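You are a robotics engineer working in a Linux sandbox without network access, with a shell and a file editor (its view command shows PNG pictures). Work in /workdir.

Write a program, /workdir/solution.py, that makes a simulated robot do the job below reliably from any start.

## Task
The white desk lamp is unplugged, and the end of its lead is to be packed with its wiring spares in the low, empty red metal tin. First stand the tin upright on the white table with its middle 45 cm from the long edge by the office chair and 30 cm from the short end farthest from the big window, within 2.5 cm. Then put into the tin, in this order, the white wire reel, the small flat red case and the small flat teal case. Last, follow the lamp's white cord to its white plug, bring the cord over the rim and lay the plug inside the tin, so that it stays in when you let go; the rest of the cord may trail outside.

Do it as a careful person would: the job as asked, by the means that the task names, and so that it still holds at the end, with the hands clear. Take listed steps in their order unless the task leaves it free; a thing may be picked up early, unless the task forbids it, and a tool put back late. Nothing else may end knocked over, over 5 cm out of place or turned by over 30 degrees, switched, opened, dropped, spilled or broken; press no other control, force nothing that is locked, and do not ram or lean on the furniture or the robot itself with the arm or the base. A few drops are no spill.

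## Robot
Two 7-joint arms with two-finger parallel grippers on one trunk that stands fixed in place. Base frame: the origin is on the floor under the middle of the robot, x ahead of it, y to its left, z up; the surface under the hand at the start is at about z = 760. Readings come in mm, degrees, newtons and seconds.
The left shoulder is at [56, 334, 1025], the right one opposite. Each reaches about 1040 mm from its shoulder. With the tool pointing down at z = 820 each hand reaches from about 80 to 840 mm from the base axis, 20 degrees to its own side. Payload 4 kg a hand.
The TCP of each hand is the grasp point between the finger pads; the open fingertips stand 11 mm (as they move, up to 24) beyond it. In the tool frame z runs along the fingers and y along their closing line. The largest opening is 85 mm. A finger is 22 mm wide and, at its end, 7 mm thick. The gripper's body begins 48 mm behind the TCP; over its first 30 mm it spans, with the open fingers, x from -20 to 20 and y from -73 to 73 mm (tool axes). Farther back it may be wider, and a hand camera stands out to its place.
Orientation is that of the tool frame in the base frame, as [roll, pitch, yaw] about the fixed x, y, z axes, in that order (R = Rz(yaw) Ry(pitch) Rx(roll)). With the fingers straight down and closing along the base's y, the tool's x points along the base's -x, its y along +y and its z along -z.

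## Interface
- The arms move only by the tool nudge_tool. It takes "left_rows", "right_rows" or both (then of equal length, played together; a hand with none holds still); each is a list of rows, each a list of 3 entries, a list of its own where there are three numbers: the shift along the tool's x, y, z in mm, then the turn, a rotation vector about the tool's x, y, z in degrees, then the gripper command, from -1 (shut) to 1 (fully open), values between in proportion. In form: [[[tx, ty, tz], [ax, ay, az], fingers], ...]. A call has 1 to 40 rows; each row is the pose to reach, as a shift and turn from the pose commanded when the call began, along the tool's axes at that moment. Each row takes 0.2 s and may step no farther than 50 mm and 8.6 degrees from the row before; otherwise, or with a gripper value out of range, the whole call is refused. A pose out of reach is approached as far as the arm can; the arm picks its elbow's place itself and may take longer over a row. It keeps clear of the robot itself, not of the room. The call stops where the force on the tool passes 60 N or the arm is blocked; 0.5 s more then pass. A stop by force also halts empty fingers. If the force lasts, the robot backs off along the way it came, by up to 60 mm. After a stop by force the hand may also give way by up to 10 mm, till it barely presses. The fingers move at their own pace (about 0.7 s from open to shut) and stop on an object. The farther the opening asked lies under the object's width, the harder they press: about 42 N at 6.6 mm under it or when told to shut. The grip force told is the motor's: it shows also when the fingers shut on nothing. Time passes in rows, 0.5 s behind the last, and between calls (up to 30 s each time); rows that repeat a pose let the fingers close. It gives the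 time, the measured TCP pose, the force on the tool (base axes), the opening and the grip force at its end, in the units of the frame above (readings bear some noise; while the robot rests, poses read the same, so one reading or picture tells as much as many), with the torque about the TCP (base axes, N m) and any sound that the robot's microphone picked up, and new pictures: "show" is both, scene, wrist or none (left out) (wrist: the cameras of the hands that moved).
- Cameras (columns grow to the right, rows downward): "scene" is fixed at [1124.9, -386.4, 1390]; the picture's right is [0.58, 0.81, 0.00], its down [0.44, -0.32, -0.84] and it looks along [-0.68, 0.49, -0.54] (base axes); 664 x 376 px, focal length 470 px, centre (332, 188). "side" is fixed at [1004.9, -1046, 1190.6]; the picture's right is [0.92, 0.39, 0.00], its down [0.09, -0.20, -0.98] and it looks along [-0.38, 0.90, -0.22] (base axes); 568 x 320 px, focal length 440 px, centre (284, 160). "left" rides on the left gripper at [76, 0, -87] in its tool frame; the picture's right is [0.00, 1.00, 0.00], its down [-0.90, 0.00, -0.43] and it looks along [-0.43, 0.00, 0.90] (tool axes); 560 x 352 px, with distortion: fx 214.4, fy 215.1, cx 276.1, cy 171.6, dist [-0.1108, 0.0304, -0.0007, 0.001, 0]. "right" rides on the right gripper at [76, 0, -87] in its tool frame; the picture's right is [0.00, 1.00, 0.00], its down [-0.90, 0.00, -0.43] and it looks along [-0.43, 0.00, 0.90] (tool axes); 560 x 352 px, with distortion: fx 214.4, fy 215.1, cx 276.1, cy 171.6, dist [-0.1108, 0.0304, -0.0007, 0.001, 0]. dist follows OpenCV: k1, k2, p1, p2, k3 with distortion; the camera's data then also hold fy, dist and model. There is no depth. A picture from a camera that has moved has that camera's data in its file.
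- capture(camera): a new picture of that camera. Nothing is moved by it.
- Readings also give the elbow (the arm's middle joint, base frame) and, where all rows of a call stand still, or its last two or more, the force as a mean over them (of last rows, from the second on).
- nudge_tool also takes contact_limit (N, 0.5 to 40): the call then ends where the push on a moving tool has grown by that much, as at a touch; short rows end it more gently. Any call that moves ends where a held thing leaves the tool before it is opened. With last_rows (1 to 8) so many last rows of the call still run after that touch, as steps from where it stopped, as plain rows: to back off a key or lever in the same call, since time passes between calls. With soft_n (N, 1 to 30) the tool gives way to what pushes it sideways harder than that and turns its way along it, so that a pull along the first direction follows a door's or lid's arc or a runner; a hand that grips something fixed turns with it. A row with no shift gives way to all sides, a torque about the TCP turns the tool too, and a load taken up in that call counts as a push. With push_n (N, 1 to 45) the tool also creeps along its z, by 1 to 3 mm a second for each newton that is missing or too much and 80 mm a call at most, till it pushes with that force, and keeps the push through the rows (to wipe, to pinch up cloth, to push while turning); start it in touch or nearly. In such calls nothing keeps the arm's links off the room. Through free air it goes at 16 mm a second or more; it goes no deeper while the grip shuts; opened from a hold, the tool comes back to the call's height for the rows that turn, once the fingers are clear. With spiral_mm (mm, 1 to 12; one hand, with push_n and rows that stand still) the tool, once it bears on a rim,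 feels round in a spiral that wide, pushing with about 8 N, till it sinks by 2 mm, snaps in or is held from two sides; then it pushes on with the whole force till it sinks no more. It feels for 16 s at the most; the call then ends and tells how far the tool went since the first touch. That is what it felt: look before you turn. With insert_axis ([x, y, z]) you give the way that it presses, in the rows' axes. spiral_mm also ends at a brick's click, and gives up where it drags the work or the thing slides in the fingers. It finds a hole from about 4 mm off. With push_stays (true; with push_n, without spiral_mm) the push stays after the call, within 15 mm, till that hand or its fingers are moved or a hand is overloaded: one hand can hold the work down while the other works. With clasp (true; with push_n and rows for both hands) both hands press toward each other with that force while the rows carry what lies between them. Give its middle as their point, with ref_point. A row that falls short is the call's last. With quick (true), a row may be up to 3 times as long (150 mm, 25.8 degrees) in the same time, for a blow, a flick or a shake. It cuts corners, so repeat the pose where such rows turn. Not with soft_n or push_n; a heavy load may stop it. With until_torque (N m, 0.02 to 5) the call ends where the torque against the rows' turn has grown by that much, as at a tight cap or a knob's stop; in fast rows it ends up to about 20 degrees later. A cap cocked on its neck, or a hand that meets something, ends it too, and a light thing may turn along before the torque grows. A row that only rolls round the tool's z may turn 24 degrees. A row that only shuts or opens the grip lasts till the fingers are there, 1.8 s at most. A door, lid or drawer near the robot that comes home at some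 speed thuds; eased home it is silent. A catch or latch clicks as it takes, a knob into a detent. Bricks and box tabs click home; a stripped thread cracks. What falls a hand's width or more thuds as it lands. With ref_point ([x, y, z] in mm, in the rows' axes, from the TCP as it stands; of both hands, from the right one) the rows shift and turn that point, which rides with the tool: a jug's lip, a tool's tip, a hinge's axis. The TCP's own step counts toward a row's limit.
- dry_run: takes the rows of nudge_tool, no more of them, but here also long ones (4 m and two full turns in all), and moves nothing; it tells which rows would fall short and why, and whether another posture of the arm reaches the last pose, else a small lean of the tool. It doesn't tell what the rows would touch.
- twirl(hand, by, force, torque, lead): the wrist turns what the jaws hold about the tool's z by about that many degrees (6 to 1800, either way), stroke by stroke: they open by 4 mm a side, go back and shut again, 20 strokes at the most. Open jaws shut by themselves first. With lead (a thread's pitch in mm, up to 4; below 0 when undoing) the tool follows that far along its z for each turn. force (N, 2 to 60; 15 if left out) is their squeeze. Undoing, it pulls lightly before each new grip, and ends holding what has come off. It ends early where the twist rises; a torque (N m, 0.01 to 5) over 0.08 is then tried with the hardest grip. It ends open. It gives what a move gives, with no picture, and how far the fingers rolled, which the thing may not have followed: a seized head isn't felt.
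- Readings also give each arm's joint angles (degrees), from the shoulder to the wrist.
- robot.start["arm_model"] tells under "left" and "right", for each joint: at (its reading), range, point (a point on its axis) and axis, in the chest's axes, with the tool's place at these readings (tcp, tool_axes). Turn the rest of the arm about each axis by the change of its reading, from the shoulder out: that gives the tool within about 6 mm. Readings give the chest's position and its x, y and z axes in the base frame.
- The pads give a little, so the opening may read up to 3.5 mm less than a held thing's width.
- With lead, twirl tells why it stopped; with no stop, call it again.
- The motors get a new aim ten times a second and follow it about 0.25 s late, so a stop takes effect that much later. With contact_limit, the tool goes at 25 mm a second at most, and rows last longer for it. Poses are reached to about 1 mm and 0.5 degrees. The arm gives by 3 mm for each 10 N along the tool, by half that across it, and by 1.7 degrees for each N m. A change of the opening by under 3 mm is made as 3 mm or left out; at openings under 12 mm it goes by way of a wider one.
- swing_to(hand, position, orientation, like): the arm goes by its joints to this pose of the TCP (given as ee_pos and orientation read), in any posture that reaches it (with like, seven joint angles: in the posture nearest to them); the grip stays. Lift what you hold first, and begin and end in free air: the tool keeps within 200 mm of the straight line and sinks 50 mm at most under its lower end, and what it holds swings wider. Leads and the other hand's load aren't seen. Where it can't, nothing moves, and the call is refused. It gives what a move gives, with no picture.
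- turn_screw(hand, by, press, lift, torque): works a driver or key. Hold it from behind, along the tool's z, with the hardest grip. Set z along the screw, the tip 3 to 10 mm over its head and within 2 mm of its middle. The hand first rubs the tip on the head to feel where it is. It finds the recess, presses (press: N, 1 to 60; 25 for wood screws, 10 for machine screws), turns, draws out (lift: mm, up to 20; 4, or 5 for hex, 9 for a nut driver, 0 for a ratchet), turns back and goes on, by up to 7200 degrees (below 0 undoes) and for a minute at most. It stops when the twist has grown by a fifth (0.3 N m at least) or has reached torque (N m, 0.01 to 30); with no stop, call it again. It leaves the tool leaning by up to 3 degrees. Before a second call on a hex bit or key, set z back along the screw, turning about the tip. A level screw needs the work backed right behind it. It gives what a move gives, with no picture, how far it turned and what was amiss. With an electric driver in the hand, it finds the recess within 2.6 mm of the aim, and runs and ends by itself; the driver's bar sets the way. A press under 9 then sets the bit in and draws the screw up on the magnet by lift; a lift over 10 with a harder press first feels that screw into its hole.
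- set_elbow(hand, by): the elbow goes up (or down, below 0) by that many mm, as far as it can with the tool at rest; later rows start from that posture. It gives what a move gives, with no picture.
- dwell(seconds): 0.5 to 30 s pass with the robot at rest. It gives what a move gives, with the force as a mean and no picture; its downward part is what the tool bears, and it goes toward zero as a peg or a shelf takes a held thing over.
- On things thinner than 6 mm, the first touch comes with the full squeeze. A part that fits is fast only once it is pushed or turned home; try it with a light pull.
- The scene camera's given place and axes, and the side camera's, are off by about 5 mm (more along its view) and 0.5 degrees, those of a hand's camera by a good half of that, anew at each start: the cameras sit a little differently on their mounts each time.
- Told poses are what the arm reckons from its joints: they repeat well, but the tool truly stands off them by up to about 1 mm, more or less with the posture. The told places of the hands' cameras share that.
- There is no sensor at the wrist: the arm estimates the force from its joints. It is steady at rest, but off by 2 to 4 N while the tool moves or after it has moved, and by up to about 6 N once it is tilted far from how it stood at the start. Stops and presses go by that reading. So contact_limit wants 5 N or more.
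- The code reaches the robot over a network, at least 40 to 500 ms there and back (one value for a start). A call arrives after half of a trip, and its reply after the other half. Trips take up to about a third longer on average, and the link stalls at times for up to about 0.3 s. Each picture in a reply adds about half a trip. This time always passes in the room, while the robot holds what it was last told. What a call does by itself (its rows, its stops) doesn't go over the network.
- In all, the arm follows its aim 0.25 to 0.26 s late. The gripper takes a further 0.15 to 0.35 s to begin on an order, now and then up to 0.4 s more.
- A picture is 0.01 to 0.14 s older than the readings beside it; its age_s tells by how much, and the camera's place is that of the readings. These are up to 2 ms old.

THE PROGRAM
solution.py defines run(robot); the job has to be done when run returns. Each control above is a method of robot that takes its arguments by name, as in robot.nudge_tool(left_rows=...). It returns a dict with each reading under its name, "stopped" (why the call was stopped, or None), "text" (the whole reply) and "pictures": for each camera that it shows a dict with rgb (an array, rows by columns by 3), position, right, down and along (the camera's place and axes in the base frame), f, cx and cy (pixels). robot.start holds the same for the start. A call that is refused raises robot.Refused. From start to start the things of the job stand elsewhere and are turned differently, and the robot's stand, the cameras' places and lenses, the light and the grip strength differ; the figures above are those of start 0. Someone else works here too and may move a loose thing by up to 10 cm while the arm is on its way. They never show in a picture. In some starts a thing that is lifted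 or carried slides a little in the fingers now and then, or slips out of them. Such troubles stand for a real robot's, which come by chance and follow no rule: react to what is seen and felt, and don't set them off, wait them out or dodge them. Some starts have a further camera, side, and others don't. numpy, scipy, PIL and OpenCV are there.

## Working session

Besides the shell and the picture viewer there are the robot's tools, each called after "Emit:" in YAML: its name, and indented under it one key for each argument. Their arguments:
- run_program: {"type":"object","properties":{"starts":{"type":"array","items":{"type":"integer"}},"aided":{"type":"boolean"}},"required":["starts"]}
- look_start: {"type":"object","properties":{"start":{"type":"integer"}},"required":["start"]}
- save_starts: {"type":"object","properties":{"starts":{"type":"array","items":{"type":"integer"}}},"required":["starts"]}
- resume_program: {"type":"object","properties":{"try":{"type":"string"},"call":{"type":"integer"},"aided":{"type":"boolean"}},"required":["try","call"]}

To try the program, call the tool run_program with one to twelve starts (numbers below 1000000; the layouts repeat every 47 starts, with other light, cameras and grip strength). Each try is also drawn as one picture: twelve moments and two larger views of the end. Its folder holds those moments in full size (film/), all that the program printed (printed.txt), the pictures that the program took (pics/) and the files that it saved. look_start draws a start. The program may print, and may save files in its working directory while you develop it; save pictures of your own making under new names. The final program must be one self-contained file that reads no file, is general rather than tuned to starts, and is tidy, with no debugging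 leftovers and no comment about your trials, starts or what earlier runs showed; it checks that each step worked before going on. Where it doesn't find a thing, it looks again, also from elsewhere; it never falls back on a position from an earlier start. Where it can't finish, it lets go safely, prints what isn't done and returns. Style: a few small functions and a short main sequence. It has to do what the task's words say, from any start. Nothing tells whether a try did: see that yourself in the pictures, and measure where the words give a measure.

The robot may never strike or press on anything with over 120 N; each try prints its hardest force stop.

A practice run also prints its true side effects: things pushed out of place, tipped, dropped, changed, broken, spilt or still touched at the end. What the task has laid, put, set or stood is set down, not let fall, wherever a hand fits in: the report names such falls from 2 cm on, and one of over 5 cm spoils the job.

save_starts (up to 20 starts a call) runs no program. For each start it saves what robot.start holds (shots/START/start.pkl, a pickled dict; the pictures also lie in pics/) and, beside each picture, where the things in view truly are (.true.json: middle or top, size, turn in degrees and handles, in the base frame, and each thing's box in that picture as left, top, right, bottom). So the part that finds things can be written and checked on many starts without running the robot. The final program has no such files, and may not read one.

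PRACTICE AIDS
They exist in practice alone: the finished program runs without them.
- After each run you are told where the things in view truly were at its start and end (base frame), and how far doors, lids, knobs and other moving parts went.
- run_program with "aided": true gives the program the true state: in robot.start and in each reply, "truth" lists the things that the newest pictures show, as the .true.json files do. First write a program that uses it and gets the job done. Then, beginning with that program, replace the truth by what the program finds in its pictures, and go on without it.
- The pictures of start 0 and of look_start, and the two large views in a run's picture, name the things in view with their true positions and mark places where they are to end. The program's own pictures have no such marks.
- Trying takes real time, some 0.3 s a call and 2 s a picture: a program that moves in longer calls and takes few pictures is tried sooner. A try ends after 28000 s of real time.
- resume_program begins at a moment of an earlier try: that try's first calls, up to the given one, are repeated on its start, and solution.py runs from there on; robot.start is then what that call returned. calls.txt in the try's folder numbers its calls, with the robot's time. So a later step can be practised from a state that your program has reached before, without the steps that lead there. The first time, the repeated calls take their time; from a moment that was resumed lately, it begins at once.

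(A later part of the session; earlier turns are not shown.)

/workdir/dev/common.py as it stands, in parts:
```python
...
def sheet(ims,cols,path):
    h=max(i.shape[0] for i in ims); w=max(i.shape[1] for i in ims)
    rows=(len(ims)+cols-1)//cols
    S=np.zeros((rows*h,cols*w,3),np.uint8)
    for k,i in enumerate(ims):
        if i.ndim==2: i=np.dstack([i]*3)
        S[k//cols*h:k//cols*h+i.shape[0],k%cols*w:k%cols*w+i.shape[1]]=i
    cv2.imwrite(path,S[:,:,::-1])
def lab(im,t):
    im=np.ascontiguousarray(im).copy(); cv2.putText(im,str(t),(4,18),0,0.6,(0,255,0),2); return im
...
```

Emit:
run_program:
  starts: [329,332,335,338,341,344,347,350,353,356,359,362]
  aided: false

```text
start 329: the program ran to its end; ended at 312 s after 160 calls; force stops 0; side effects: none; picture: runs/040_start329/film.png
truly, at the start (base frame, mm): scrap tin middle [631.0, 145.0, 790.0], turned 52.0 degrees; art table top top [1082.0, -403.0, 760.0], turned -45.0 degrees; wire reel middle [684.0, 42.0, 770.0], turned -140.0 degrees; clip case middle [596.0, -146.0, 767.0], turned -53.0 degrees; washer case middle [544.0, -191.0, 767.0], turned 102.0 degrees; desk lamp plug middle [845.0, 105.0, 780.0], turned 176.0 degrees; thread spool middle [714.0, -318.0, 782.0], turned -45.0 degrees
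truly, at the end (base frame, mm): scrap tin middle [754.0, 140.0, 790.0], turned 55.0 degrees; wire reel middle [763.0, 129.0, 774.0], turned 170.0 degrees; clip case middle [762.0, 130.0, 791.0], turned -140.0 degrees; washer case middle [765.0, 129.0, 805.0], turned 45.0 degrees; desk lamp plug middle [741.0, 157.0, 810.0], turned 135.0 degrees
truly, parts that move: desk lamp head turns from 0 (shut) to 70 (open) degrees: -0 at the start, -0 to -0 on the way, -0 at the end; desk lamp switch slides from 0 (shut) to 16 (open) mm: 0 at the start, 0 to 0 on the way, 0 at the end; stapler arm turns from 0 (shut) to 9 (open) degrees: -0 at the start, -0 to -0 on the way, -0 at the end
Trouble in standing the tin at its place: the tin isn't as it was last seen.
The tin stands at its place, packed.

start 332: the program ran to its end; ended at 416 s after 202 calls; force stops 0; side effects: none; picture: runs/040_start332/film.png
truly, at the start (base frame, mm): scrap tin middle [441.0, 112.0, 790.0], turned -40.0 degrees; art table top top [1117.0, -438.0, 760.0], turned -45.0 degrees; wire reel middle [443.0, -111.0, 770.0], turned -12.0 degrees; clip case middle [375.0, -18.0, 767.0], turned 164.0 degrees; washer case middle [580.0, -28.0, 767.0], turned 122.0 degrees; desk lamp plug middle [1018.0, 499.0, 778.0], turned -80.0 degrees
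truly, at the end (base frame, mm): scrap tin middle [784.0, 105.0, 790.0], turned -26.0 degrees; wire reel middle [792.0, 95.0, 774.0], turned -27.0 degrees; clip case middle [792.0, 95.0, 791.0], turned -143.0 degrees; washer case middle [793.0, 93.0, 805.0], turned 37.0 degrees; desk lamp plug middle [773.0, 120.0, 814.0], turned 49.0 degrees
truly, parts that move: desk lamp head turns from 0 (shut) to 70 (open) degrees: -0 at the start, -0 to -0 on the way, -0 at the end; desk lamp switch slides from 0 (shut) to 16 (open) mm: 0 at the start, 0 to 0 on the way, 0 at the end
Trouble in putting the reel into the tin: the reel isn't as it was last seen.
Trouble in laying the plug into the tin: the plug doesn't go down into the tin.
The tin stands at its place, packed.

start 335: the program ran to its end; ended at 357 s after 205 calls; force stops 0; side effects: none; picture: runs/040_start335/film.png
truly, at the start (base frame, mm): scrap tin middle [477.0, 62.0, 790.0], turned -155.0 degrees; art table top top [1117.0, -509.0, 760.0], turned -45.0 degrees; wire reel middle [709.0, -344.0, 770.0], turned 141.0 degrees; clip case middle [614.0, -120.0, 767.0], turned -62.0 degrees; washer case middle [832.0, -302.0, 767.0], turned -39.0 degrees; desk lamp plug middle [868.0, 121.0, 781.0], turned 124.0 degrees; thread spool middle [750.0, -424.0, 782.0], turned -45.0 degrees
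truly, at the end (base frame, mm): scrap tin middle [790.0, 44.0, 790.0], turned -171.0 degrees; wire reel middle [794.0, 32.0, 774.0], turned 27.0 degrees; clip case middle [793.0, 31.0, 791.0], turned -170.0 degrees; washer case middle [791.0, 27.0, 806.0], turned 6.0 degrees; desk lamp plug middle [791.0, 65.0, 807.0], turned 96.0 degrees
truly, parts that move: desk lamp head turns from 0 (shut) to 70 (open) degrees: -0 at the start, -0 to -0 on the way, -0 at the end; desk lamp switch slides from 0 (shut) to 16 (open) mm: 0 at the start, 0 to 0 on the way, 0 at the end; stapler arm turns from 0 (shut) to 9 (open) degrees: -0 at the start, -0 to -0 on the way, -0 at the end
Trouble in standing the tin at its place: the tin left the fingers.
The tin stands at its place, packed.

start 338: the program ran to its end; ended at 289 s after 148 calls; force stops 0; side effects: none; picture: runs/040_start338/film.png
truly, at the start (base frame, mm): scrap tin middle [535.0, -18.0, 790.0], turned 33.0 degrees; art table top top [1117.0, -438.0, 760.0], turned -45.0 degrees; wire reel middle [607.0, -302.0, 770.0], turned -90.0 degrees; clip case middle [673.0, 30.0, 767.0], turned -86.0 degrees; washer case middle [709.0, -153.0, 767.0], turned 84.0 degrees; desk lamp plug middle [1009.0, 492.0, 781.0], turned 102.0 degrees
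truly, at the end (base frame, mm): scrap tin middle [788.0, 114.0, 790.0], turned 46.0 degrees; wire reel middle [796.0, 103.0, 774.0], turned -100.0 degrees; clip case middle [795.0, 103.0, 791.0], turned -144.0 degrees; washer case middle [796.0, 101.0, 805.0], turned 36.0 degrees; desk lamp plug middle [782.0, 132.0, 814.0], turned 135.0 degrees
truly, parts that move: desk lamp head turns from 0 (shut) to 70 (open) degrees: -0 at the start, -0 to -0 on the way, -0 at the end; desk lamp switch slides from 0 (shut) to 16 (open) mm: 0 at the start, 0 to 0 on the way, 0 at the end
The tin stands at its place, packed.

start 341: the program ran to its end; ended at 418 s after 220 calls; force stops 0; side effects: none; picture: runs/040_start341/film.png
truly, at the start (base frame, mm): scrap tin middle [721.0, -78.0, 790.0], turned -24.0 degrees; art table top top [1117.0, -509.0, 760.0], turned -45.0 degrees; wire reel middle [529.0, -188.0, 770.0], turned -110.0 degrees; clip case middle [508.0, -48.0, 767.0], turned -7.0 degrees; washer case middle [828.0, -231.0, 767.0], turned -126.0 degrees; desk lamp plug middle [1004.0, 420.0, 781.0], turned -98.0 degrees
truly, at the end (base frame, mm): scrap tin middle [790.0, 41.0, 790.0], turned -27.0 degrees; art table top top [1117.0, -509.0, 760.0], turned -45.0 degrees; wire reel middle [795.0, 28.0, 774.0], turned -143.0 degrees; clip case middle [793.0, 28.0, 791.0], turned 14.0 degrees; washer case middle [794.0, 26.0, 805.0], turned -163.0 degrees; desk lamp plug middle [789.0, 58.0, 811.0], turned 2.0 degrees
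truly, parts that move: desk lamp head turns from 0 (shut) to 70 (open) degrees: -0 at the start, -0 to -0 on the way, -0 at the end; desk lamp switch slides from 0 (shut) to 16 (open) mm: 0 at the start, 0 to 0 on the way, 0 at the end; stapler arm turns from 0 (shut) to 9 (open) degrees: -0 at the start, -0 to -0 on the way, -0 at the end
Trouble in putting the teal case into the tin: the teal case isn't as it was last seen.
Trouble in laying the plug into the tin: the plug doesn't lie down in the tin.
The tin stands at its place, packed.

start 344: the program ran to its end; ended at 334 s after 192 calls; force stops 0; side effects: none; picture: runs/040_start344/film.png
truly, at the start (base frame, mm): scrap tin middle [654.0, -32.0, 790.0], turned -155.0 degrees; art table top top [1117.0, -509.0, 760.0], turned -45.0 degrees; wire reel middle [417.0, -124.0, 770.0], turned -131.0 degrees; clip case middle [462.0, -54.0, 767.0], turned -80.0 degrees; washer case middle [845.0, -402.0, 767.0], turned 93.0 degrees; desk lamp plug middle [815.0, 159.0, 780.0], turned -37.0 degrees; thread spool middle [750.0, -424.0, 782.0], turned -45.0 degrees
truly, at the end (base frame, mm): scrap tin middle [787.0, 39.0, 790.0], turned -150.0 degrees; wire reel middle [795.0, 26.0, 774.0], turned -123.0 degrees; clip case middle [795.0, 28.0, 791.0], turned -146.0 degrees; washer case middle [796.0, 26.0, 805.0], turned 33.0 degrees; desk lamp plug middle [775.0, 59.0, 821.0], turned 37.0 degrees
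truly, parts that move: desk lamp head turns from 0 (shut) to 70 (open) degrees: -0 at the start, -0 to -0 on the way, -0 at the end; desk lamp switch slides from 0 (shut) to 16 (open) mm: 0 at the start, 0 to 0 on the way, 0 at the end
Trouble in standing the tin at its place: the tin isn't as it was last seen.
The tin stands at its place, packed.

start 347: the program ran to its end; ended at 312 s after 173 calls; force stops 0; side effects: none; picture: runs/040_start347/film.png
truly, at the start (base frame, mm): scrap tin middle [725.0, 11.0, 790.0], turned 130.0 degrees; art table top top [1117.0, -438.0, 760.0], turned -45.0 degrees; wire reel middle [610.0, -259.0, 770.0], turned 3.0 degrees; clip case middle [513.0, -80.0, 767.0], turned 56.0 degrees; washer case middle [701.0, -225.0, 767.0], turned 94.0 degrees; desk lamp plug middle [1006.0, 491.0, 781.0], turned 65.0 degrees
truly, at the end (base frame, mm): scrap tin middle [792.0, 118.0, 790.0], turned 140.0 degrees; art table top top [1117.0, -438.0, 760.0], turned -45.0 degrees; wire reel middle [798.0, 107.0, 774.0], turned -7.0 degrees; clip case middle [798.0, 108.0, 791.0], turned 35.0 degrees; washer case middle [801.0, 105.0, 805.0], turned 36.0 degrees; desk lamp plug middle [791.0, 137.0, 818.0], turned 116.0 degrees
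truly, parts that move: desk lamp head turns from 0 (shut) to 70 (open) degrees: -0 at the start, -0 to -0 on the way, -0 at the end; desk lamp switch slides from 0 (shut) to 16 (open) mm: 0 at the start, 0 to 0 on the way, 0 at the end
Trouble in putting the teal case into the tin: the teal case isn't as it was last seen.
The tin stands at its place, packed.

start 350: the program ran to its end; ended at 310 s after 163 calls; force stops 0; side effects: none; picture: runs/040_start350/film.png
truly, at the start (base frame, mm): scrap tin middle [378.0, 57.0, 790.0], turned -48.0 degrees; art table top top [1117.0, -438.0, 760.0], turned -45.0 degrees; wire reel middle [779.0, -37.0, 770.0], turned 13.0 degrees; clip case middle [587.0, 188.0, 767.0], turned 100.0 degrees; washer case middle [627.0, -205.0, 767.0], turned 58.0 degrees; desk lamp plug middle [1013.0, 499.0, 780.0], turned 143.0 degrees
truly, at the end (base frame, mm): scrap tin middle [795.0, 108.0, 790.0], turned -26.0 degrees; wire reel middle [805.0, 99.0, 774.0], turned -2.0 degrees; clip case middle [804.0, 100.0, 791.0], turned 44.0 degrees; washer case middle [807.0, 97.0, 805.0], turned 49.0 degrees; desk lamp plug middle [783.0, 133.0, 817.0], turned 156.0 degrees
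truly, parts that move: desk lamp head turns from 0 (shut) to 70 (open) degrees: -0 at the start, -0 to -0 on the way, -0 at the end; desk lamp switch slides from 0 (shut) to 16 (open) mm: 0 at the start, 0 to 0 on the way, 0 at the end
Trouble in putting the reel into the tin: the fingers met something at the reel.
Trouble in putting the reel into the tin: the reel isn't as it was last seen.
The tin stands at its place, packed.

start 353: the program ran to its end; ended at 513 s after 279 calls; force stops 0; side effects: none; picture: runs/040_start353/film.png
truly, at the start (base frame, mm): scrap tin middle [537.0, 190.0, 790.0], turned 46.0 degrees; wire reel middle [682.0, -165.0, 770.0], turned 48.0 degrees; clip case middle [450.0, -57.0, 767.0], turned 28.0 degrees; washer case middle [793.0, -45.0, 767.0], turned -151.0 degrees; desk lamp plug middle [1035.0, 521.0, 780.0], turned -135.0 degrees
truly, at the end (base frame, mm): scrap tin middle [822.0, 140.0, 790.0], turned 43.0 degrees; wire reel middle [830.0, 129.0, 774.0], turned 42.0 degrees; clip case middle [830.0, 130.0, 791.0], turned 40.0 degrees; washer case middle [831.0, 129.0, 805.0], turned -139.0 degrees; desk lamp plug middle [807.0, 162.0, 821.0], turned 32.0 degrees
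truly, parts that move: desk lamp head turns from 0 (shut) to 70 (open) degrees: -0 at the start, -0 to -0 on the way, -0 at the end; desk lamp switch slides from 0 (shut) to 16 (open) mm: 0 at the start, 0 to 0 on the way, 0 at the end
Trouble in laying the plug into the tin: the grip on the plug is 0 mm wide.
Trouble in laying the plug into the tin: the hand can't get at the plug.
Trouble in laying the plug into the tin: the hand can't get at the plug.
Trouble in laying the plug into the tin: the hand can't get at the plug.
Trouble in laying the plug into the tin: the hand can't get at the plug.
Trouble in laying the plug into the tin: the hand can't get at the plug.
Trouble in laying the plug into the tin: the hand can't get at the plug.
Trouble in laying the plug into the tin: the hand can't get at the plug.
Trouble in laying the plug into the tin: the hand can't get at the plug.
Trouble in laying the plug into the tin: the plug doesn't lie down in the tin.
Not done: laying the plug into the tin, and what follows it.

start 356: the program ran to its end; ended at 356 s after 173 calls; force stops 0; side effects: none; picture: runs/040_start356/film.png
truly, at the start (base frame, mm): scrap tin middle [538.0, 76.0, 790.0], turned 180.0 degrees; art table top top [1082.0, -403.0, 760.0], turned -45.0 degrees; wire reel middle [593.0, -261.0, 770.0], turned -9.0 degrees; clip case middle [675.0, -12.0, 767.0], turned -164.0 degrees; washer case middle [832.0, -151.0, 767.0], turned -143.0 degrees; desk lamp plug middle [889.0, 147.0, 779.0], turned -136.0 degrees; thread spool middle [714.0, -318.0, 782.0], turned -45.0 degrees
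truly, at the end (base frame, mm): scrap tin middle [749.0, 140.0, 790.0], turned -164.0 degrees; art table top top [1082.0, -403.0, 760.0], turned -45.0 degrees; wire reel middle [759.0, 129.0, 774.0], turned -17.0 degrees; clip case middle [758.0, 129.0, 791.0], turned -140.0 degrees; washer case middle [759.0, 127.0, 805.0], turned -140.0 degrees; desk lamp plug middle [732.0, 161.0, 814.0], turned -147.0 degrees
truly, parts that move: desk lamp head turns from 0 (shut) to 70 (open) degrees: -0 at the start, -0 to -0 on the way, -0 at the end; desk lamp switch slides from 0 (shut) to 16 (open) mm: 0 at the start, 0 to 0 on the way, 0 at the end; stapler arm turns from 0 (shut) to 9 (open) degrees: -0 at the start, -0 to -0 on the way, -0 at the end
The tin stands at its place, packed.

start 359: the program ran to its end; ended at 439 s after 233 calls; force stops 0; side effects: none; picture: runs/040_start359/film.png
truly, at the start (base frame, mm): scrap tin middle [649.0, -5.0, 790.0], turned 105.0 degrees; art table top top [1117.0, -438.0, 760.0], turned -45.0 degrees; wire reel middle [657.0, -350.0, 770.0], turned 149.0 degrees; clip case middle [423.0, 34.0, 767.0], turned -28.0 degrees; washer case middle [835.0, -99.0, 767.0], turned -19.0 degrees; desk lamp plug middle [1017.0, 498.0, 779.0], turned -85.0 degrees; thread spool middle [750.0, -353.0, 782.0], turned -45.0 degrees
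truly, at the end (base frame, mm): scrap tin middle [783.0, 106.0, 790.0], turned 119.0 degrees; art table top top [1117.0, -438.0, 760.0], turned -45.0 degrees; wire reel middle [792.0, 95.0, 774.0], turned 58.0 degrees; clip case middle [790.0, 95.0, 791.0], turned 36.0 degrees; washer case middle [786.0, 90.0, 805.0], turned -165.0 degrees; desk lamp plug middle [780.0, 120.0, 816.0], turned 83.0 degrees
truly, parts that move: desk lamp head turns from 0 (shut) to 70 (open) degrees: -0 at the start, -0 to -0 on the way, -0 at the end; desk lamp switch slides from 0 (shut) to 16 (open) mm: 0 at the start, 0 to 0 on the way, 0 at the end; stapler arm turns from 0 (shut) to 9 (open) degrees: -0 at the start, -0 to -0 on the way, -0 at the end
Trouble in putting the reel into the tin: the reel left the fingers.
Trouble in laying the plug into the tin: the plug doesn't lie down in the tin.
The tin stands at its place, packed.

start 362: the program ran to its end; ended at 269 s after 139 calls; force stops 0; side effects: none; picture: runs/040_start362/film.png
truly, at the start (base frame, mm): scrap tin middle [589.0, 73.0, 790.0], turned 178.0 degrees; wire reel middle [319.0, -63.0, 770.0], turned 134.0 degrees; clip case middle [390.0, -88.0, 767.0], turned -147.0 degrees; washer case middle [513.0, -162.0, 767.0], turned -104.0 degrees; desk lamp plug middle [683.0, 230.0, 779.0], turned 180.0 degrees; thread spool middle [714.0, -389.0, 782.0], turned -45.0 degrees
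truly, at the end (base frame, mm): scrap tin middle [746.0, 68.0, 790.0], turned -166.0 degrees; wire reel middle [753.0, 58.0, 774.0], turned 142.0 degrees; clip case middle [754.0, 57.0, 791.0], turned -146.0 degrees; washer case middle [755.0, 55.0, 805.0], turned -147.0 degrees; desk lamp plug middle [729.0, 89.0, 813.0], turned -145.0 degrees
truly, parts that move: desk lamp head turns from 0 (shut) to 70 (open) degrees: -0 at the start, -0 to -0 on the way, -0 at the end; desk lamp switch slides from 0 (shut) to 16 (open) mm: 0 at the start, 0 to 0 on the way, 0 at the end
The tin stands at its place, packed.
```

View /workdir/runs/040_start353/film.png

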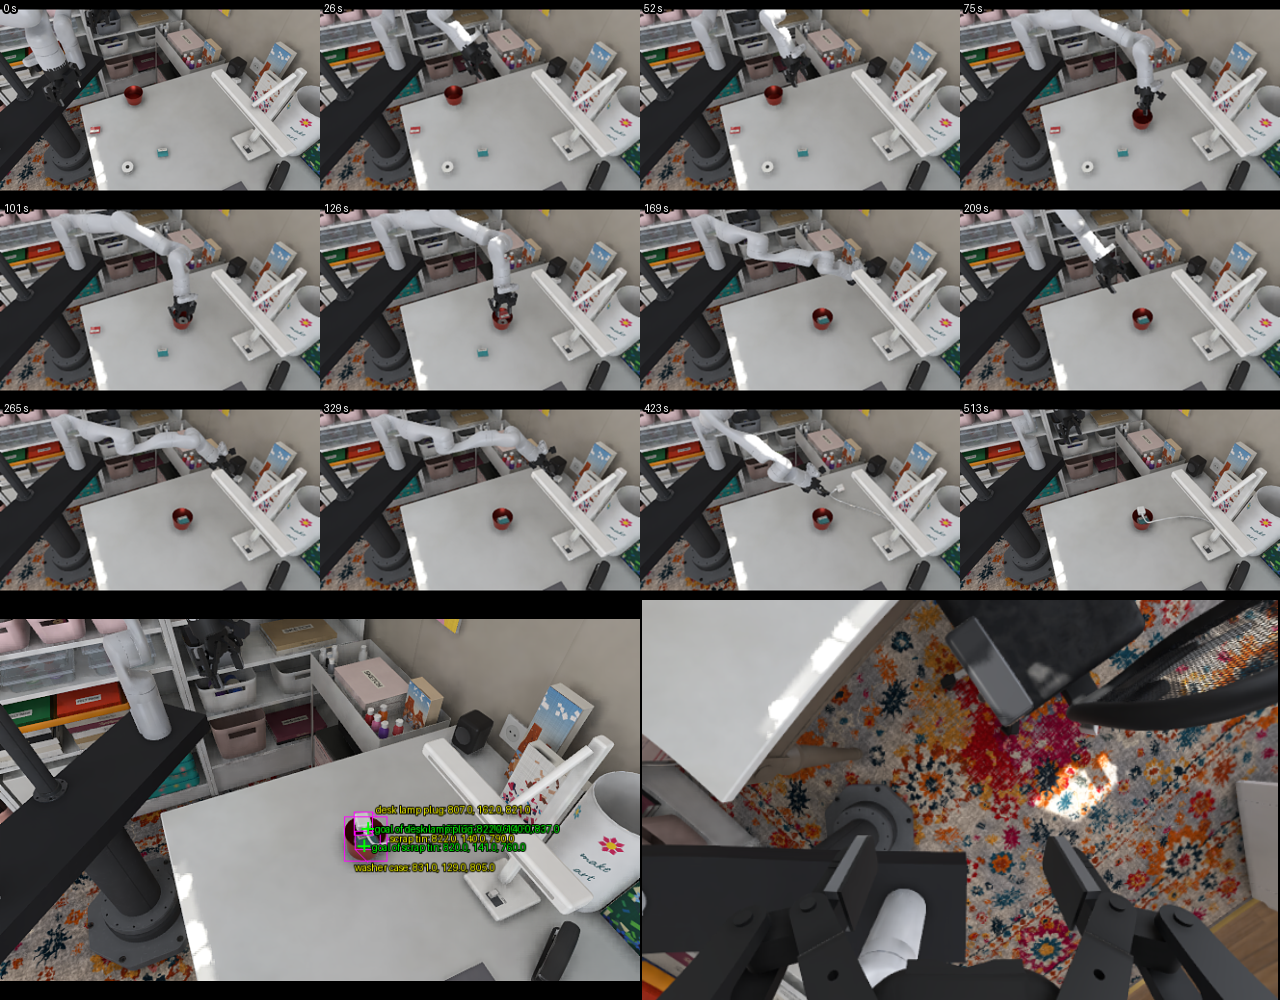

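```bash
cd /workdir; cat dev/last.py; cat dev/show.py; ls runs/040_start353/pics | tail -60 | tr '\n' ' '
```

```text
import sys,pickle,glob
from common import *
# for each laying: picture at release and the three checks afterwards
ims=[]
for pat in sys.argv[1:]:
  for d in sorted(glob.glob('/workdir/runs/'+pat)):
    L=pickle.load(open(d+'/log.pkl','rb'))
    for i,(n,w,o) in enumerate(L):
        if w.endswith('lower_plug>look') and L[i-1][1].endswith('lower_plug>look'):
            for n,w,o in L[i:i+4]:
                im=o['pictures']['left']['rgb']; ims.append(lab(cv2.resize(im[70:290,165:385],(220,220)),f'{d[-5:]} {n}'))
            while len(ims)%4: ims.append(ims[-1]*0)
sheet(ims,4 if len(ims)<=12 else 8,'/workdir/tmp/a.png')
import sys,pickle,glob
from common import *
ims=[]
for a in sys.argv[2:]:
    run,ns=a.split(':'); L={n:(w,o) for n,w,o in pickle.load(open(glob.glob(f'/workdir/runs/{run}')[0]+'/log.pkl','rb'))}
    for n in ns.split(','):
        n=list(L)[int(n)] if int(n)<0 else int(n)
        for k,p in L[n][1]['pictures'].items():
            ims.append(lab(p['rgb'],f'{run[-7:]} {n} {k}'))
sheet(ims,int(sys.argv[1]),'/workdir/tmp/a.png')
186_left.json 186_left.png 190_left.json 190_left.png 193_left.json 193_left.png 196_left.json 196_left.png 200_left.json 200_left.png 203_left.json 203_left.png 206_left.json 206_left.png 212_left.json 212_left.png 215_left.json 215_left.png 218_left.json 218_left.png 222_left.json 222_left.png 225_left.json 225_left.png 228_left.json 228_left.png 234_left.json 234_left.png 237_left.json 237_left.png 240_left.json 240_left.png 242_left.json 242_left.png 245_left.json 245_left.png 250_left.json 250_left.png 252_left.json 252_left.png 254_left.json 254_left.png 262_left.json 262_left.png 277_left.json 277_left.png 283_left.json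 283_left.png 288_left.json 288_left.png 290_left.json 290_left.png 301_left.json 301_left.png 312_left.json 312_left.png 318_left.json 318_left.png 322_left.json 322_left.png 
```

```bash
cd /workdir/dev; python - <<E
import cv2,numpy as np,glob,os
ims=[]
for d in sorted(glob.glob('/workdir/runs/040_*')):
    fs=sorted(glob.glob(d+'/pics/*_left.png'))[-3:]
    for f in fs:
        im=cv2.imread(f)[60:280,165:385].copy(); cv2.putText(im,d[-3:],(3,15),0,0.5,(0,255,255),1); ims.append(im)
rows=[np.hstack(ims[i:i+6]) for i in range(0,len(ims),6)]
cv2.imwrite('/workdir/tmp/a.png',np.vstack(rows))
im=cv2.imread('/workdir/runs/040_start353/film.png')[780:900,320:600]
cv2.imwrite('/workdir/tmp/b.png',cv2.resize(im,None,fx=4,fy=4,interpolation=cv2.INTER_CUBIC))
E
ls /workdir/runs/040_start353; sed -n 1,400p /workdir/runs/040_start353/calls.txt | cut -c1-110 | sed -n 100,135p
```

```text
calls.txt
film
film.png
pics
printed.txt
solution.py
100 165.5 s capture
101 169.1 s nudge_tool
102 172.3 s set_elbow
103 173.3 s nudge_tool
104 173.4 s capture
105 174.8 s nudge_tool
106 177.2 s nudge_tool
107 178.0 s nudge_tool
108 178.2 s capture
109 181.5 s nudge_tool
110 183.8 s nudge_tool
111 187.7 s set_elbow
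112 188.7 s nudge_tool
113 188.9 s capture
114 190.5 s nudge_tool
115 191.6 s nudge_tool
116 194.8 s nudge_tool
117 197.8 s nudge_tool
118 200.8 s nudge_tool
119 202.4 s nudge_tool
120 205.3 s nudge_tool
121 205.4 s capture
122 207.5 s nudge_tool
123 209.4 s nudge_tool
124 209.6 s capture
125 212.2 s nudge_tool
126 214.4 s nudge_tool
127 214.5 s capture
128 222.9 s nudge_tool
129 224.6 s set_elbow
130 227.2 s nudge_tool
131 228.1 s set_elbow
132 229.4 s nudge_tool
133 230.5 s set_elbow
134 230.7 s capture
135 232.7 s nudge_tool
```

View /workdir/tmp/a.png

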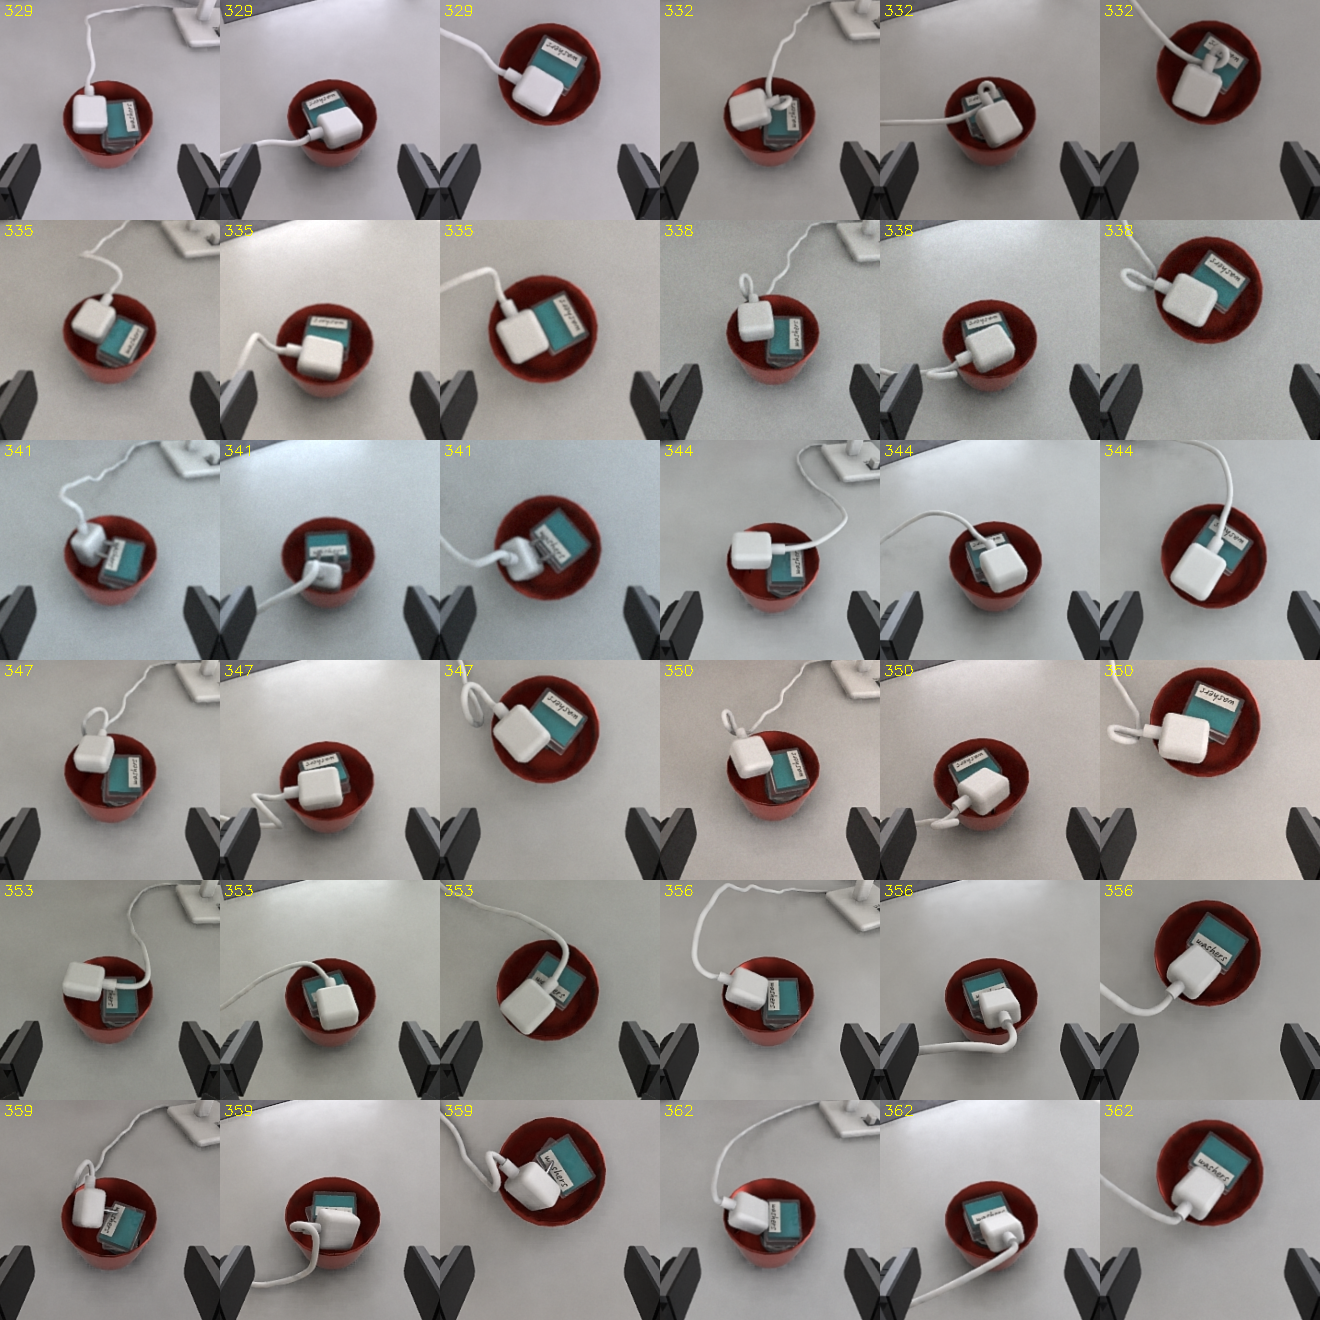

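View /workdir/tmp/b.png

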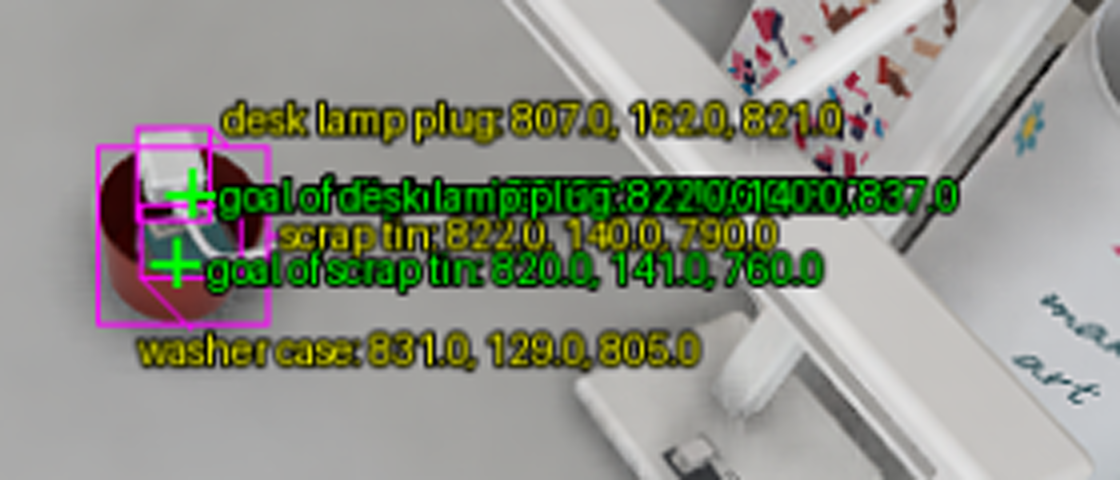

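```bash
cd /workdir; ls runs/040_start353/pics/*.png | xargs -n1 basename | tr '\n' ' '; sed -n 135,175p runs/040_start353/calls.txt | tr '\n' ';'; cat dev/build.sh; cat dev/common.py; cat dev/sol.py
```

```text
000_left.png 000_right.png 000_scene.png 000_side.png 007_left.png 011_left.png 015_left.png 019_left.png 023_left.png 026_left.png 030_left.png 034_left.png 039_left.png 044_left.png 055_left.png 058_left.png 063_left.png 069_left.png 076_left.png 080_left.png 085_left.png 092_left.png 100_left.png 103_left.png 108_left.png 115_left.png 122_left.png 124_left.png 129_left.png 134_left.png 140_left.png 149_left.png 153_left.png 156_left.png 164_left.png 170_left.png 173_left.png 176_left.png 180_left.png 183_left.png 186_left.png 190_left.png 193_left.png 196_left.png 200_left.png 203_left.png 206_left.png 212_left.png 215_left.png 218_left.png 222_left.png 225_left.png 228_left.png 234_left.png 237_left.png 240_left.png 242_left.png 245_left.png 250_left.png 252_left.png 254_left.png 262_left.png 277_left.png 283_left.png 288_left.png 290_left.png 301_left.png 312_left.png 318_left.png 322_left.png 135 232.7 s nudge_tool;136 233.8 s set_elbow;137 234.7 s nudge_tool;138 235.7 s set_elbow;139 235.9 s capture;140 237.4 s nudge_tool;141 240.8 s set_elbow;142 241.0 s capture;143 245.2 s nudge_tool;144 246.6 s nudge_tool;145 246.7 s capture;146 250.3 s nudge_tool;147 251.3 s set_elbow;148 251.5 s capture;149 253.1 s nudge_tool;150 256.9 s set_elbow;151 257.1 s capture;152 260.4 s nudge_tool;153 261.6 s nudge_tool;154 261.8 s capture;155 265.3 s nudge_tool;156 266.4 s set_elbow;157 266.5 s capture;158 268.3 s nudge_tool;159 272.1 s set_elbow;160 272.3 s capture;161 275.7 s nudge_tool;162 277.1 s nudge_tool;163 277.3 s capture;164 280.6 s nudge_tool;165 281.7 s set_elbow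;166 281.9 s capture;167 284.2 s nudge_tool;168 287.1 s set_elbow;169 287.2 s capture;170 290.6 s nudge_tool;171 291.8 s nudge_tool;172 292.0 s capture;173 295.1 s nudge_tool;174 296.2 s set_elbow;175 297.2 s nudge_tool;#!/bin/bash
cd /workdir
cat src/[a-z]_*.py dev/rec.py dev/wrap_.py "$@" > solution.py && python -c "import ast;ast.parse(open('solution.py').read())" && wc -l solution.py
import numpy as np, cv2, json, pickle, glob, os
def load(s): return pickle.load(open(f'/workdir/shots/{s}/start.pkl','rb'))
def truth(s):
    T={}
    for f in sorted(glob.glob(f'/workdir/shots/{s}/pics/*.true.json')):
        for t in json.load(open(f))['things']: T.setdefault(t['name'],t)
    return T
def sheet(ims,cols,path):
    h=max(i.shape[0] for i in ims); w=max(i.shape[1] for i in ims)
    rows=(len(ims)+cols-1)//cols
    S=np.zeros((rows*h,cols*w,3),np.uint8)
    for k,i in enumerate(ims):
        if i.ndim==2: i=np.dstack([i]*3)
        S[k//cols*h:k//cols*h+i.shape[0],k%cols*w:k%cols*w+i.shape[1]]=i
    cv2.imwrite(path,S[:,:,::-1])
def lab(im,t):
    im=np.ascontiguousarray(im).copy(); cv2.putText(im,str(t),(4,18),0,0.6,(0,255,0),2); return im
def project(c,P):
    P=np.asarray(P,float); d=P-np.asarray(c['position'])
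    z=d@np.asarray(c['along']); x=(d@np.asarray(c['right']))/z; y=(d@np.asarray(c['down']))/z
    if c.get('dist') is not None:
        k1,k2,p1,p2,k3=c['dist']; r=x*x+y*y; g=1+k1*r+k2*r*r+k3*r**3
        x,y=x*g+2*p1*x*y+p2*(r+2*x*x), y*g+p1*(r+2*y*y)+2*p2*x*y
    return np.stack([c['cx']+c['f']*x,c['cy']+c.get('fy',c['f'])*y],-1)
def ray(c,px):
    px=np.asarray(px,float)
    x0=(px[...,0]-c['cx'])/c['f']; y0=(px[...,1]-c['cy'])/c.get('fy',c['f']); x,y=x0,y0
    if c.get('dist') is not None:
        k1,k2,p1,p2,k3=c['dist']
        for _ in range(20):
            r=x*x+y*y; g=1+k1*r+k2*r*r+k3*r**3
            x,y=(x0-2*p1*x*y-p2*(r+2*x*x))/g,(y0-p1*(r+2*y*y)-2*p2*x*y)/g
    return x[...,None]*np.asarray(c['right'])+y[...,None]*np.asarray(c['down'])+np.asarray(c['along'])
def onz(c,px,z):
    d=ray(c,px); p=np.asarray(c['position']); return p+d*((z-p[2])/d[...,2])[...,None]
U=np.array([1,-1,0])/2**.5; V=np.array([1,1,0])/2**.5; Z=np.array([0,0,1.])
def rect(c,corner,z=760,u=(-100,1000),v=(-100,1100),s=2):
    uu,vv=np.meshgrid(np.arange(u[0],u[1],s),np.arange(v[1],v[0],-s))
    P=np.array([corner[0],corner[1],z])+uu[...,None]*U+vv[...,None]*V
    m=project(c,P).astype(np.float32)
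    m[((P-c['position'])@c['along'])<=0]=-10
    return cv2.remap(c['rgb'],m[...,0],m[...,1],cv2.INTER_LINEAR)
def tri(obs):
    A=np.zeros((3,3));b=np.zeros(3)
    for c,px,off in obs:
        d=ray(c,px);d/=np.linalg.norm(d);M=np.eye(3)-np.outer(d,d);A+=M;b+=M@(np.asarray(c['position'])-off)
    return np.linalg.solve(A,b)
def corner_of(s):
    T=truth(s)
    if 'art table top' in T: return np.array(T['art table top']['top'])-919*U-300*V
    return None
def T2B(corner,p):
    p=np.asarray(p,float); return np.array([corner[0],corner[1],0])+p[...,0:1]*U+p[...,1:2]*V+p[...,2:3]*Z
def drawbox(im,c,corner,b,col=(0,255,0),k=1):
    P=np.array([[b[0][i],b[1][j],b[2][l]] for i in (0,1) for j in (0,1) for l in (0,1)],float)
    q=project(c,T2B(corner,P))*k
    for i in range(8):
        for j in range(i):
            if bin(i^j).count('1')==1: cv2.line(im,tuple(int(x) for x in q[i]),tuple(int(x) for x in q[j]),col,1,cv2.LINE_AA)
def crop(c,P,half=40,size=400):
    q=project(c,P); k=size/(2*half)
    M=np.array([[k,0,size/2-k*q[0]],[0,k,size/2-k*q[1]]])
    return cv2.warpAffine(c['rgb'],M,(size,size),flags=cv2.INTER_CUBIC),M
import types,glob
S=types.ModuleType('S'); S.__dict__['note']=lambda *a:None
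exec(''.join(open(f).read() for f in sorted(glob.glob('/workdir/src/[a-z]_*.py'))),S.__dict__)
w=open('/workdir/dev/wrap_.py').read(); exec(w[w.index('def describe'):],S.__dict__)
import sys; sys.modules['S']=S
for c in ('Pose','Grip','Plan','Block'): getattr(S,c).__module__='S'
class Rb: start={}
def mkbench(table):
    b=S.Bench.__new__(S.Bench); b.left=S.Arm(Rb,'left'); b.right=S.Arm(Rb,'right'); b.table=table
    b.things={'tin':S.upright(b.goal,0)}; b.lost={}; b.packed=list(S.SPARES); b.layings=b.mendings=0; b.berths=[]; b.balked=[]; b.tugged=True; b.surveyed=True
    return b
```

```bash
cd /workdir/dev; python - <<E
from common import *
ims=[lab(cv2.imread(f'/workdir/runs/040_start353/pics/{n:03d}_left.png')[:,:,::-1],n) for n in (100,103,108,115,122,170,173,176,250,252,254,262)]
sheet(ims,3,'/workdir/tmp/a.png')
E
cat rec.py wrap_.py
```

```text
# DEV ONLY
import pickle, time
LOG = []
TRUTH = {}
NAMES = {"scrap tin": "tin", "wire reel": "reel", "clip case": "red case", "washer case": "teal case", "desk lamp plug": "plug"}
_notes = open("notes.txt", "w")
def note(*a):
    s = " ".join(str(np.round(x, 1)) if isinstance(x, (np.ndarray, float, np.floating)) else str(x) for x in a)
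    _notes.write(s + "\n"); _notes.flush()
class Recorder:
    def __init__(s, robot):
        s.r = robot; s.start = robot.start; s.Refused = robot.Refused; s.n = 0; s.tag = "start"; s.keep(robot.start, "start", {})
    def keep(s, o, name, kw):
        import inspect
        who = ">".join(f.function for f in inspect.stack(0)[2:9][::-1] if f.function not in ("play", "call", "<module>", "run", "main", "<lambda>"))
        for t in o.get("truth") or []:
            TRUTH[NAMES.get(t["name"], t["name"])] = t
        if o.get("pictures"):
            LOG.append((s.n, who, o)); note(s.n, "pic", list(o["pictures"]), who)
        elif "left_ee_pos" in o:
            side = "right" if "right_rows" in kw or kw.get("hand") == "right" else "left"
            note(s.n, who, side[0], "t", o["time_s"], o[side + "_ee_pos"], o[side + "_orientation"], "F", o[side + "_ft_force"], "w", o[side + "_grip_width"], o[side + "_grasp_force"], [round(j) for j in o[side + "_joint angles"]], round(o[side + "_elbow"][2]), o["stopped"] or "", [l for l in o["text"].split("\n") if "sound" in l or "heard" in l] or "")
    def __getattr__(s, name):
        def call(*a, **kw):
            o = getattr(s.r, name)(*a, **kw); s.n += 1; s.keep(o, name, kw); return o
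        return call
    def save(s):
        pickle.dump(LOG, open("log.pkl", "wb"))

_run = run
def rel(bench, n):
    t = TRUTH.get(n)
    if not t or "tin" not in TRUTH: return ""
    R = turn("z", bench.left.bearing(bench.goal) - 35)
    return f"{n} {np.round((np.array(t['centre']) - np.r_[TRUTH['tin']['centre'][:2], 760]) @ R).astype(int).tolist()} t{t['tilt']}"
def _logged(f):
    def g(*a, **k):
        note(">>", f.__name__, *[x for x in a if isinstance(x, str)])
        try: r = f(*a, **k)
        finally:
            b = a[0]
            if f.__name__ in ("check_tin",) and TRUTH: note("   in tin:", *[rel(b, n) for n in (*SPARES, "plug")], "tin-goal", np.array(TRUTH["tin"]["centre"][:2]) - b.goal[:2], "tilt", TRUTH["tin"]["tilt"])
        if f.__name__ == "plan_move": note("   plan", r and (r.arm.side, r.grip.opening, round(float(r.grip.cost), 1), ((r.target.p - b.table.p) @ b.table.R).round().tolist(), "mark", round(float(r.mark), 1)), describe(b, r) if r and a[1] == "plug" else "")
        return r
    return g
for _n in ("stand_tin", "pack", "lay_plug", "fetch_plug", "fetch_near", "find_plug", "check_tin", "plan_move", "inspect_tin"):
    globals()[_n] = _logged(globals()[_n])
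_fit_plug = fit_plug
def fit_plug(views, place, *a, **k):
    r = _fit_plug(views, place, *a, **k)
    if sys._getframe(1).f_code.co_name == "inspect_plug":
        b = sys._getframe(1).f_locals["bench"]; t = TRUTH.get("plug")
        note("   plug", (r[0].p - b.table.p) @ b.table.R, "boot", heading_of(r[0].R[:, 0]) + 45, "pitch", np.degrees(np.arcsin(r[0].R[2, 0])), "roll", np.degrees(np.arcsin(r[0].R[2, 1])), "up", r[0].R[2, 2], "score", r[1] * 100, *(["err", r[0].p - 9.5 * r[0].R[:, 2] - t["centre"], wrap(heading_of(r[0].R[:, 1]) - t["yaw"]), "tilt", t["tilt"]] if t else []))
    return r
import sys
_fit = fit
def fit(view, image, name, places, *a):
    pose, score = _fit(view, image, name, places, *a)
    t = TRUTH.get(name)
    note("   fit", name, len(places), round(score * 100), pose.p[:2], *(["err", pose.p[:2] - t["centre"][:2], wrap(heading_of(pose.R[:, 0]) - t["yaw"] - 90) * ("case" in name)] if t else []))
    return pose, score
def run(robot):
    robot = Recorder(robot)
    try: RESUME(robot) if RESUME else _run(robot)
    finally: robot.save()
RESUME = None

def describe(b, r):
    e = compose(b.things["plug"], r.grip.entry); h = r.grip.hold; tip = backed(h, -fingertip(r.grip.width)).p @ h.R
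    s = f"{ {35:'side',39:'end',24:'face',8:'sleeve'}[int(r.grip.width)] } askew {angle_between(h, r.grip.entry):.0f} tip {tip[0]:.0f},{tip[2]:.0f} tilt {np.degrees(np.arccos(-e.R[2, 2])):.0f} lean {np.degrees(np.arcsin(e.R[2, 1])):.0f} twist {b.left.twist(e):.0f} gap {room(b.left, batch([e]), r.grip.opening, b.blocks(['plug']))[0]:.0f}"
    if "tin" in b.things and apart(r.target.p, b.things["tin"].p) < 40:
        Q = tin_frame(b).R.T @ r.target.R; t = compose(r.target, h)
        s += f" BERTH yaw {heading_of(Q[:, 0]):.0f} dip {np.degrees(np.arcsin(.9999*Q[2, 0])):.0f} roll {np.degrees(np.arctan2(Q[2, 1], Q[2, 2])):.0f} tilt {np.degrees(np.arccos(-t.R[2, 2])):.0f} lean {np.degrees(np.arcsin(t.R[2, 1])):.0f} twist {b.left.twist(t):.0f}"
    return s + f" strain {cord_strain(b, b.things['plug'], r.target):.0f}"
```

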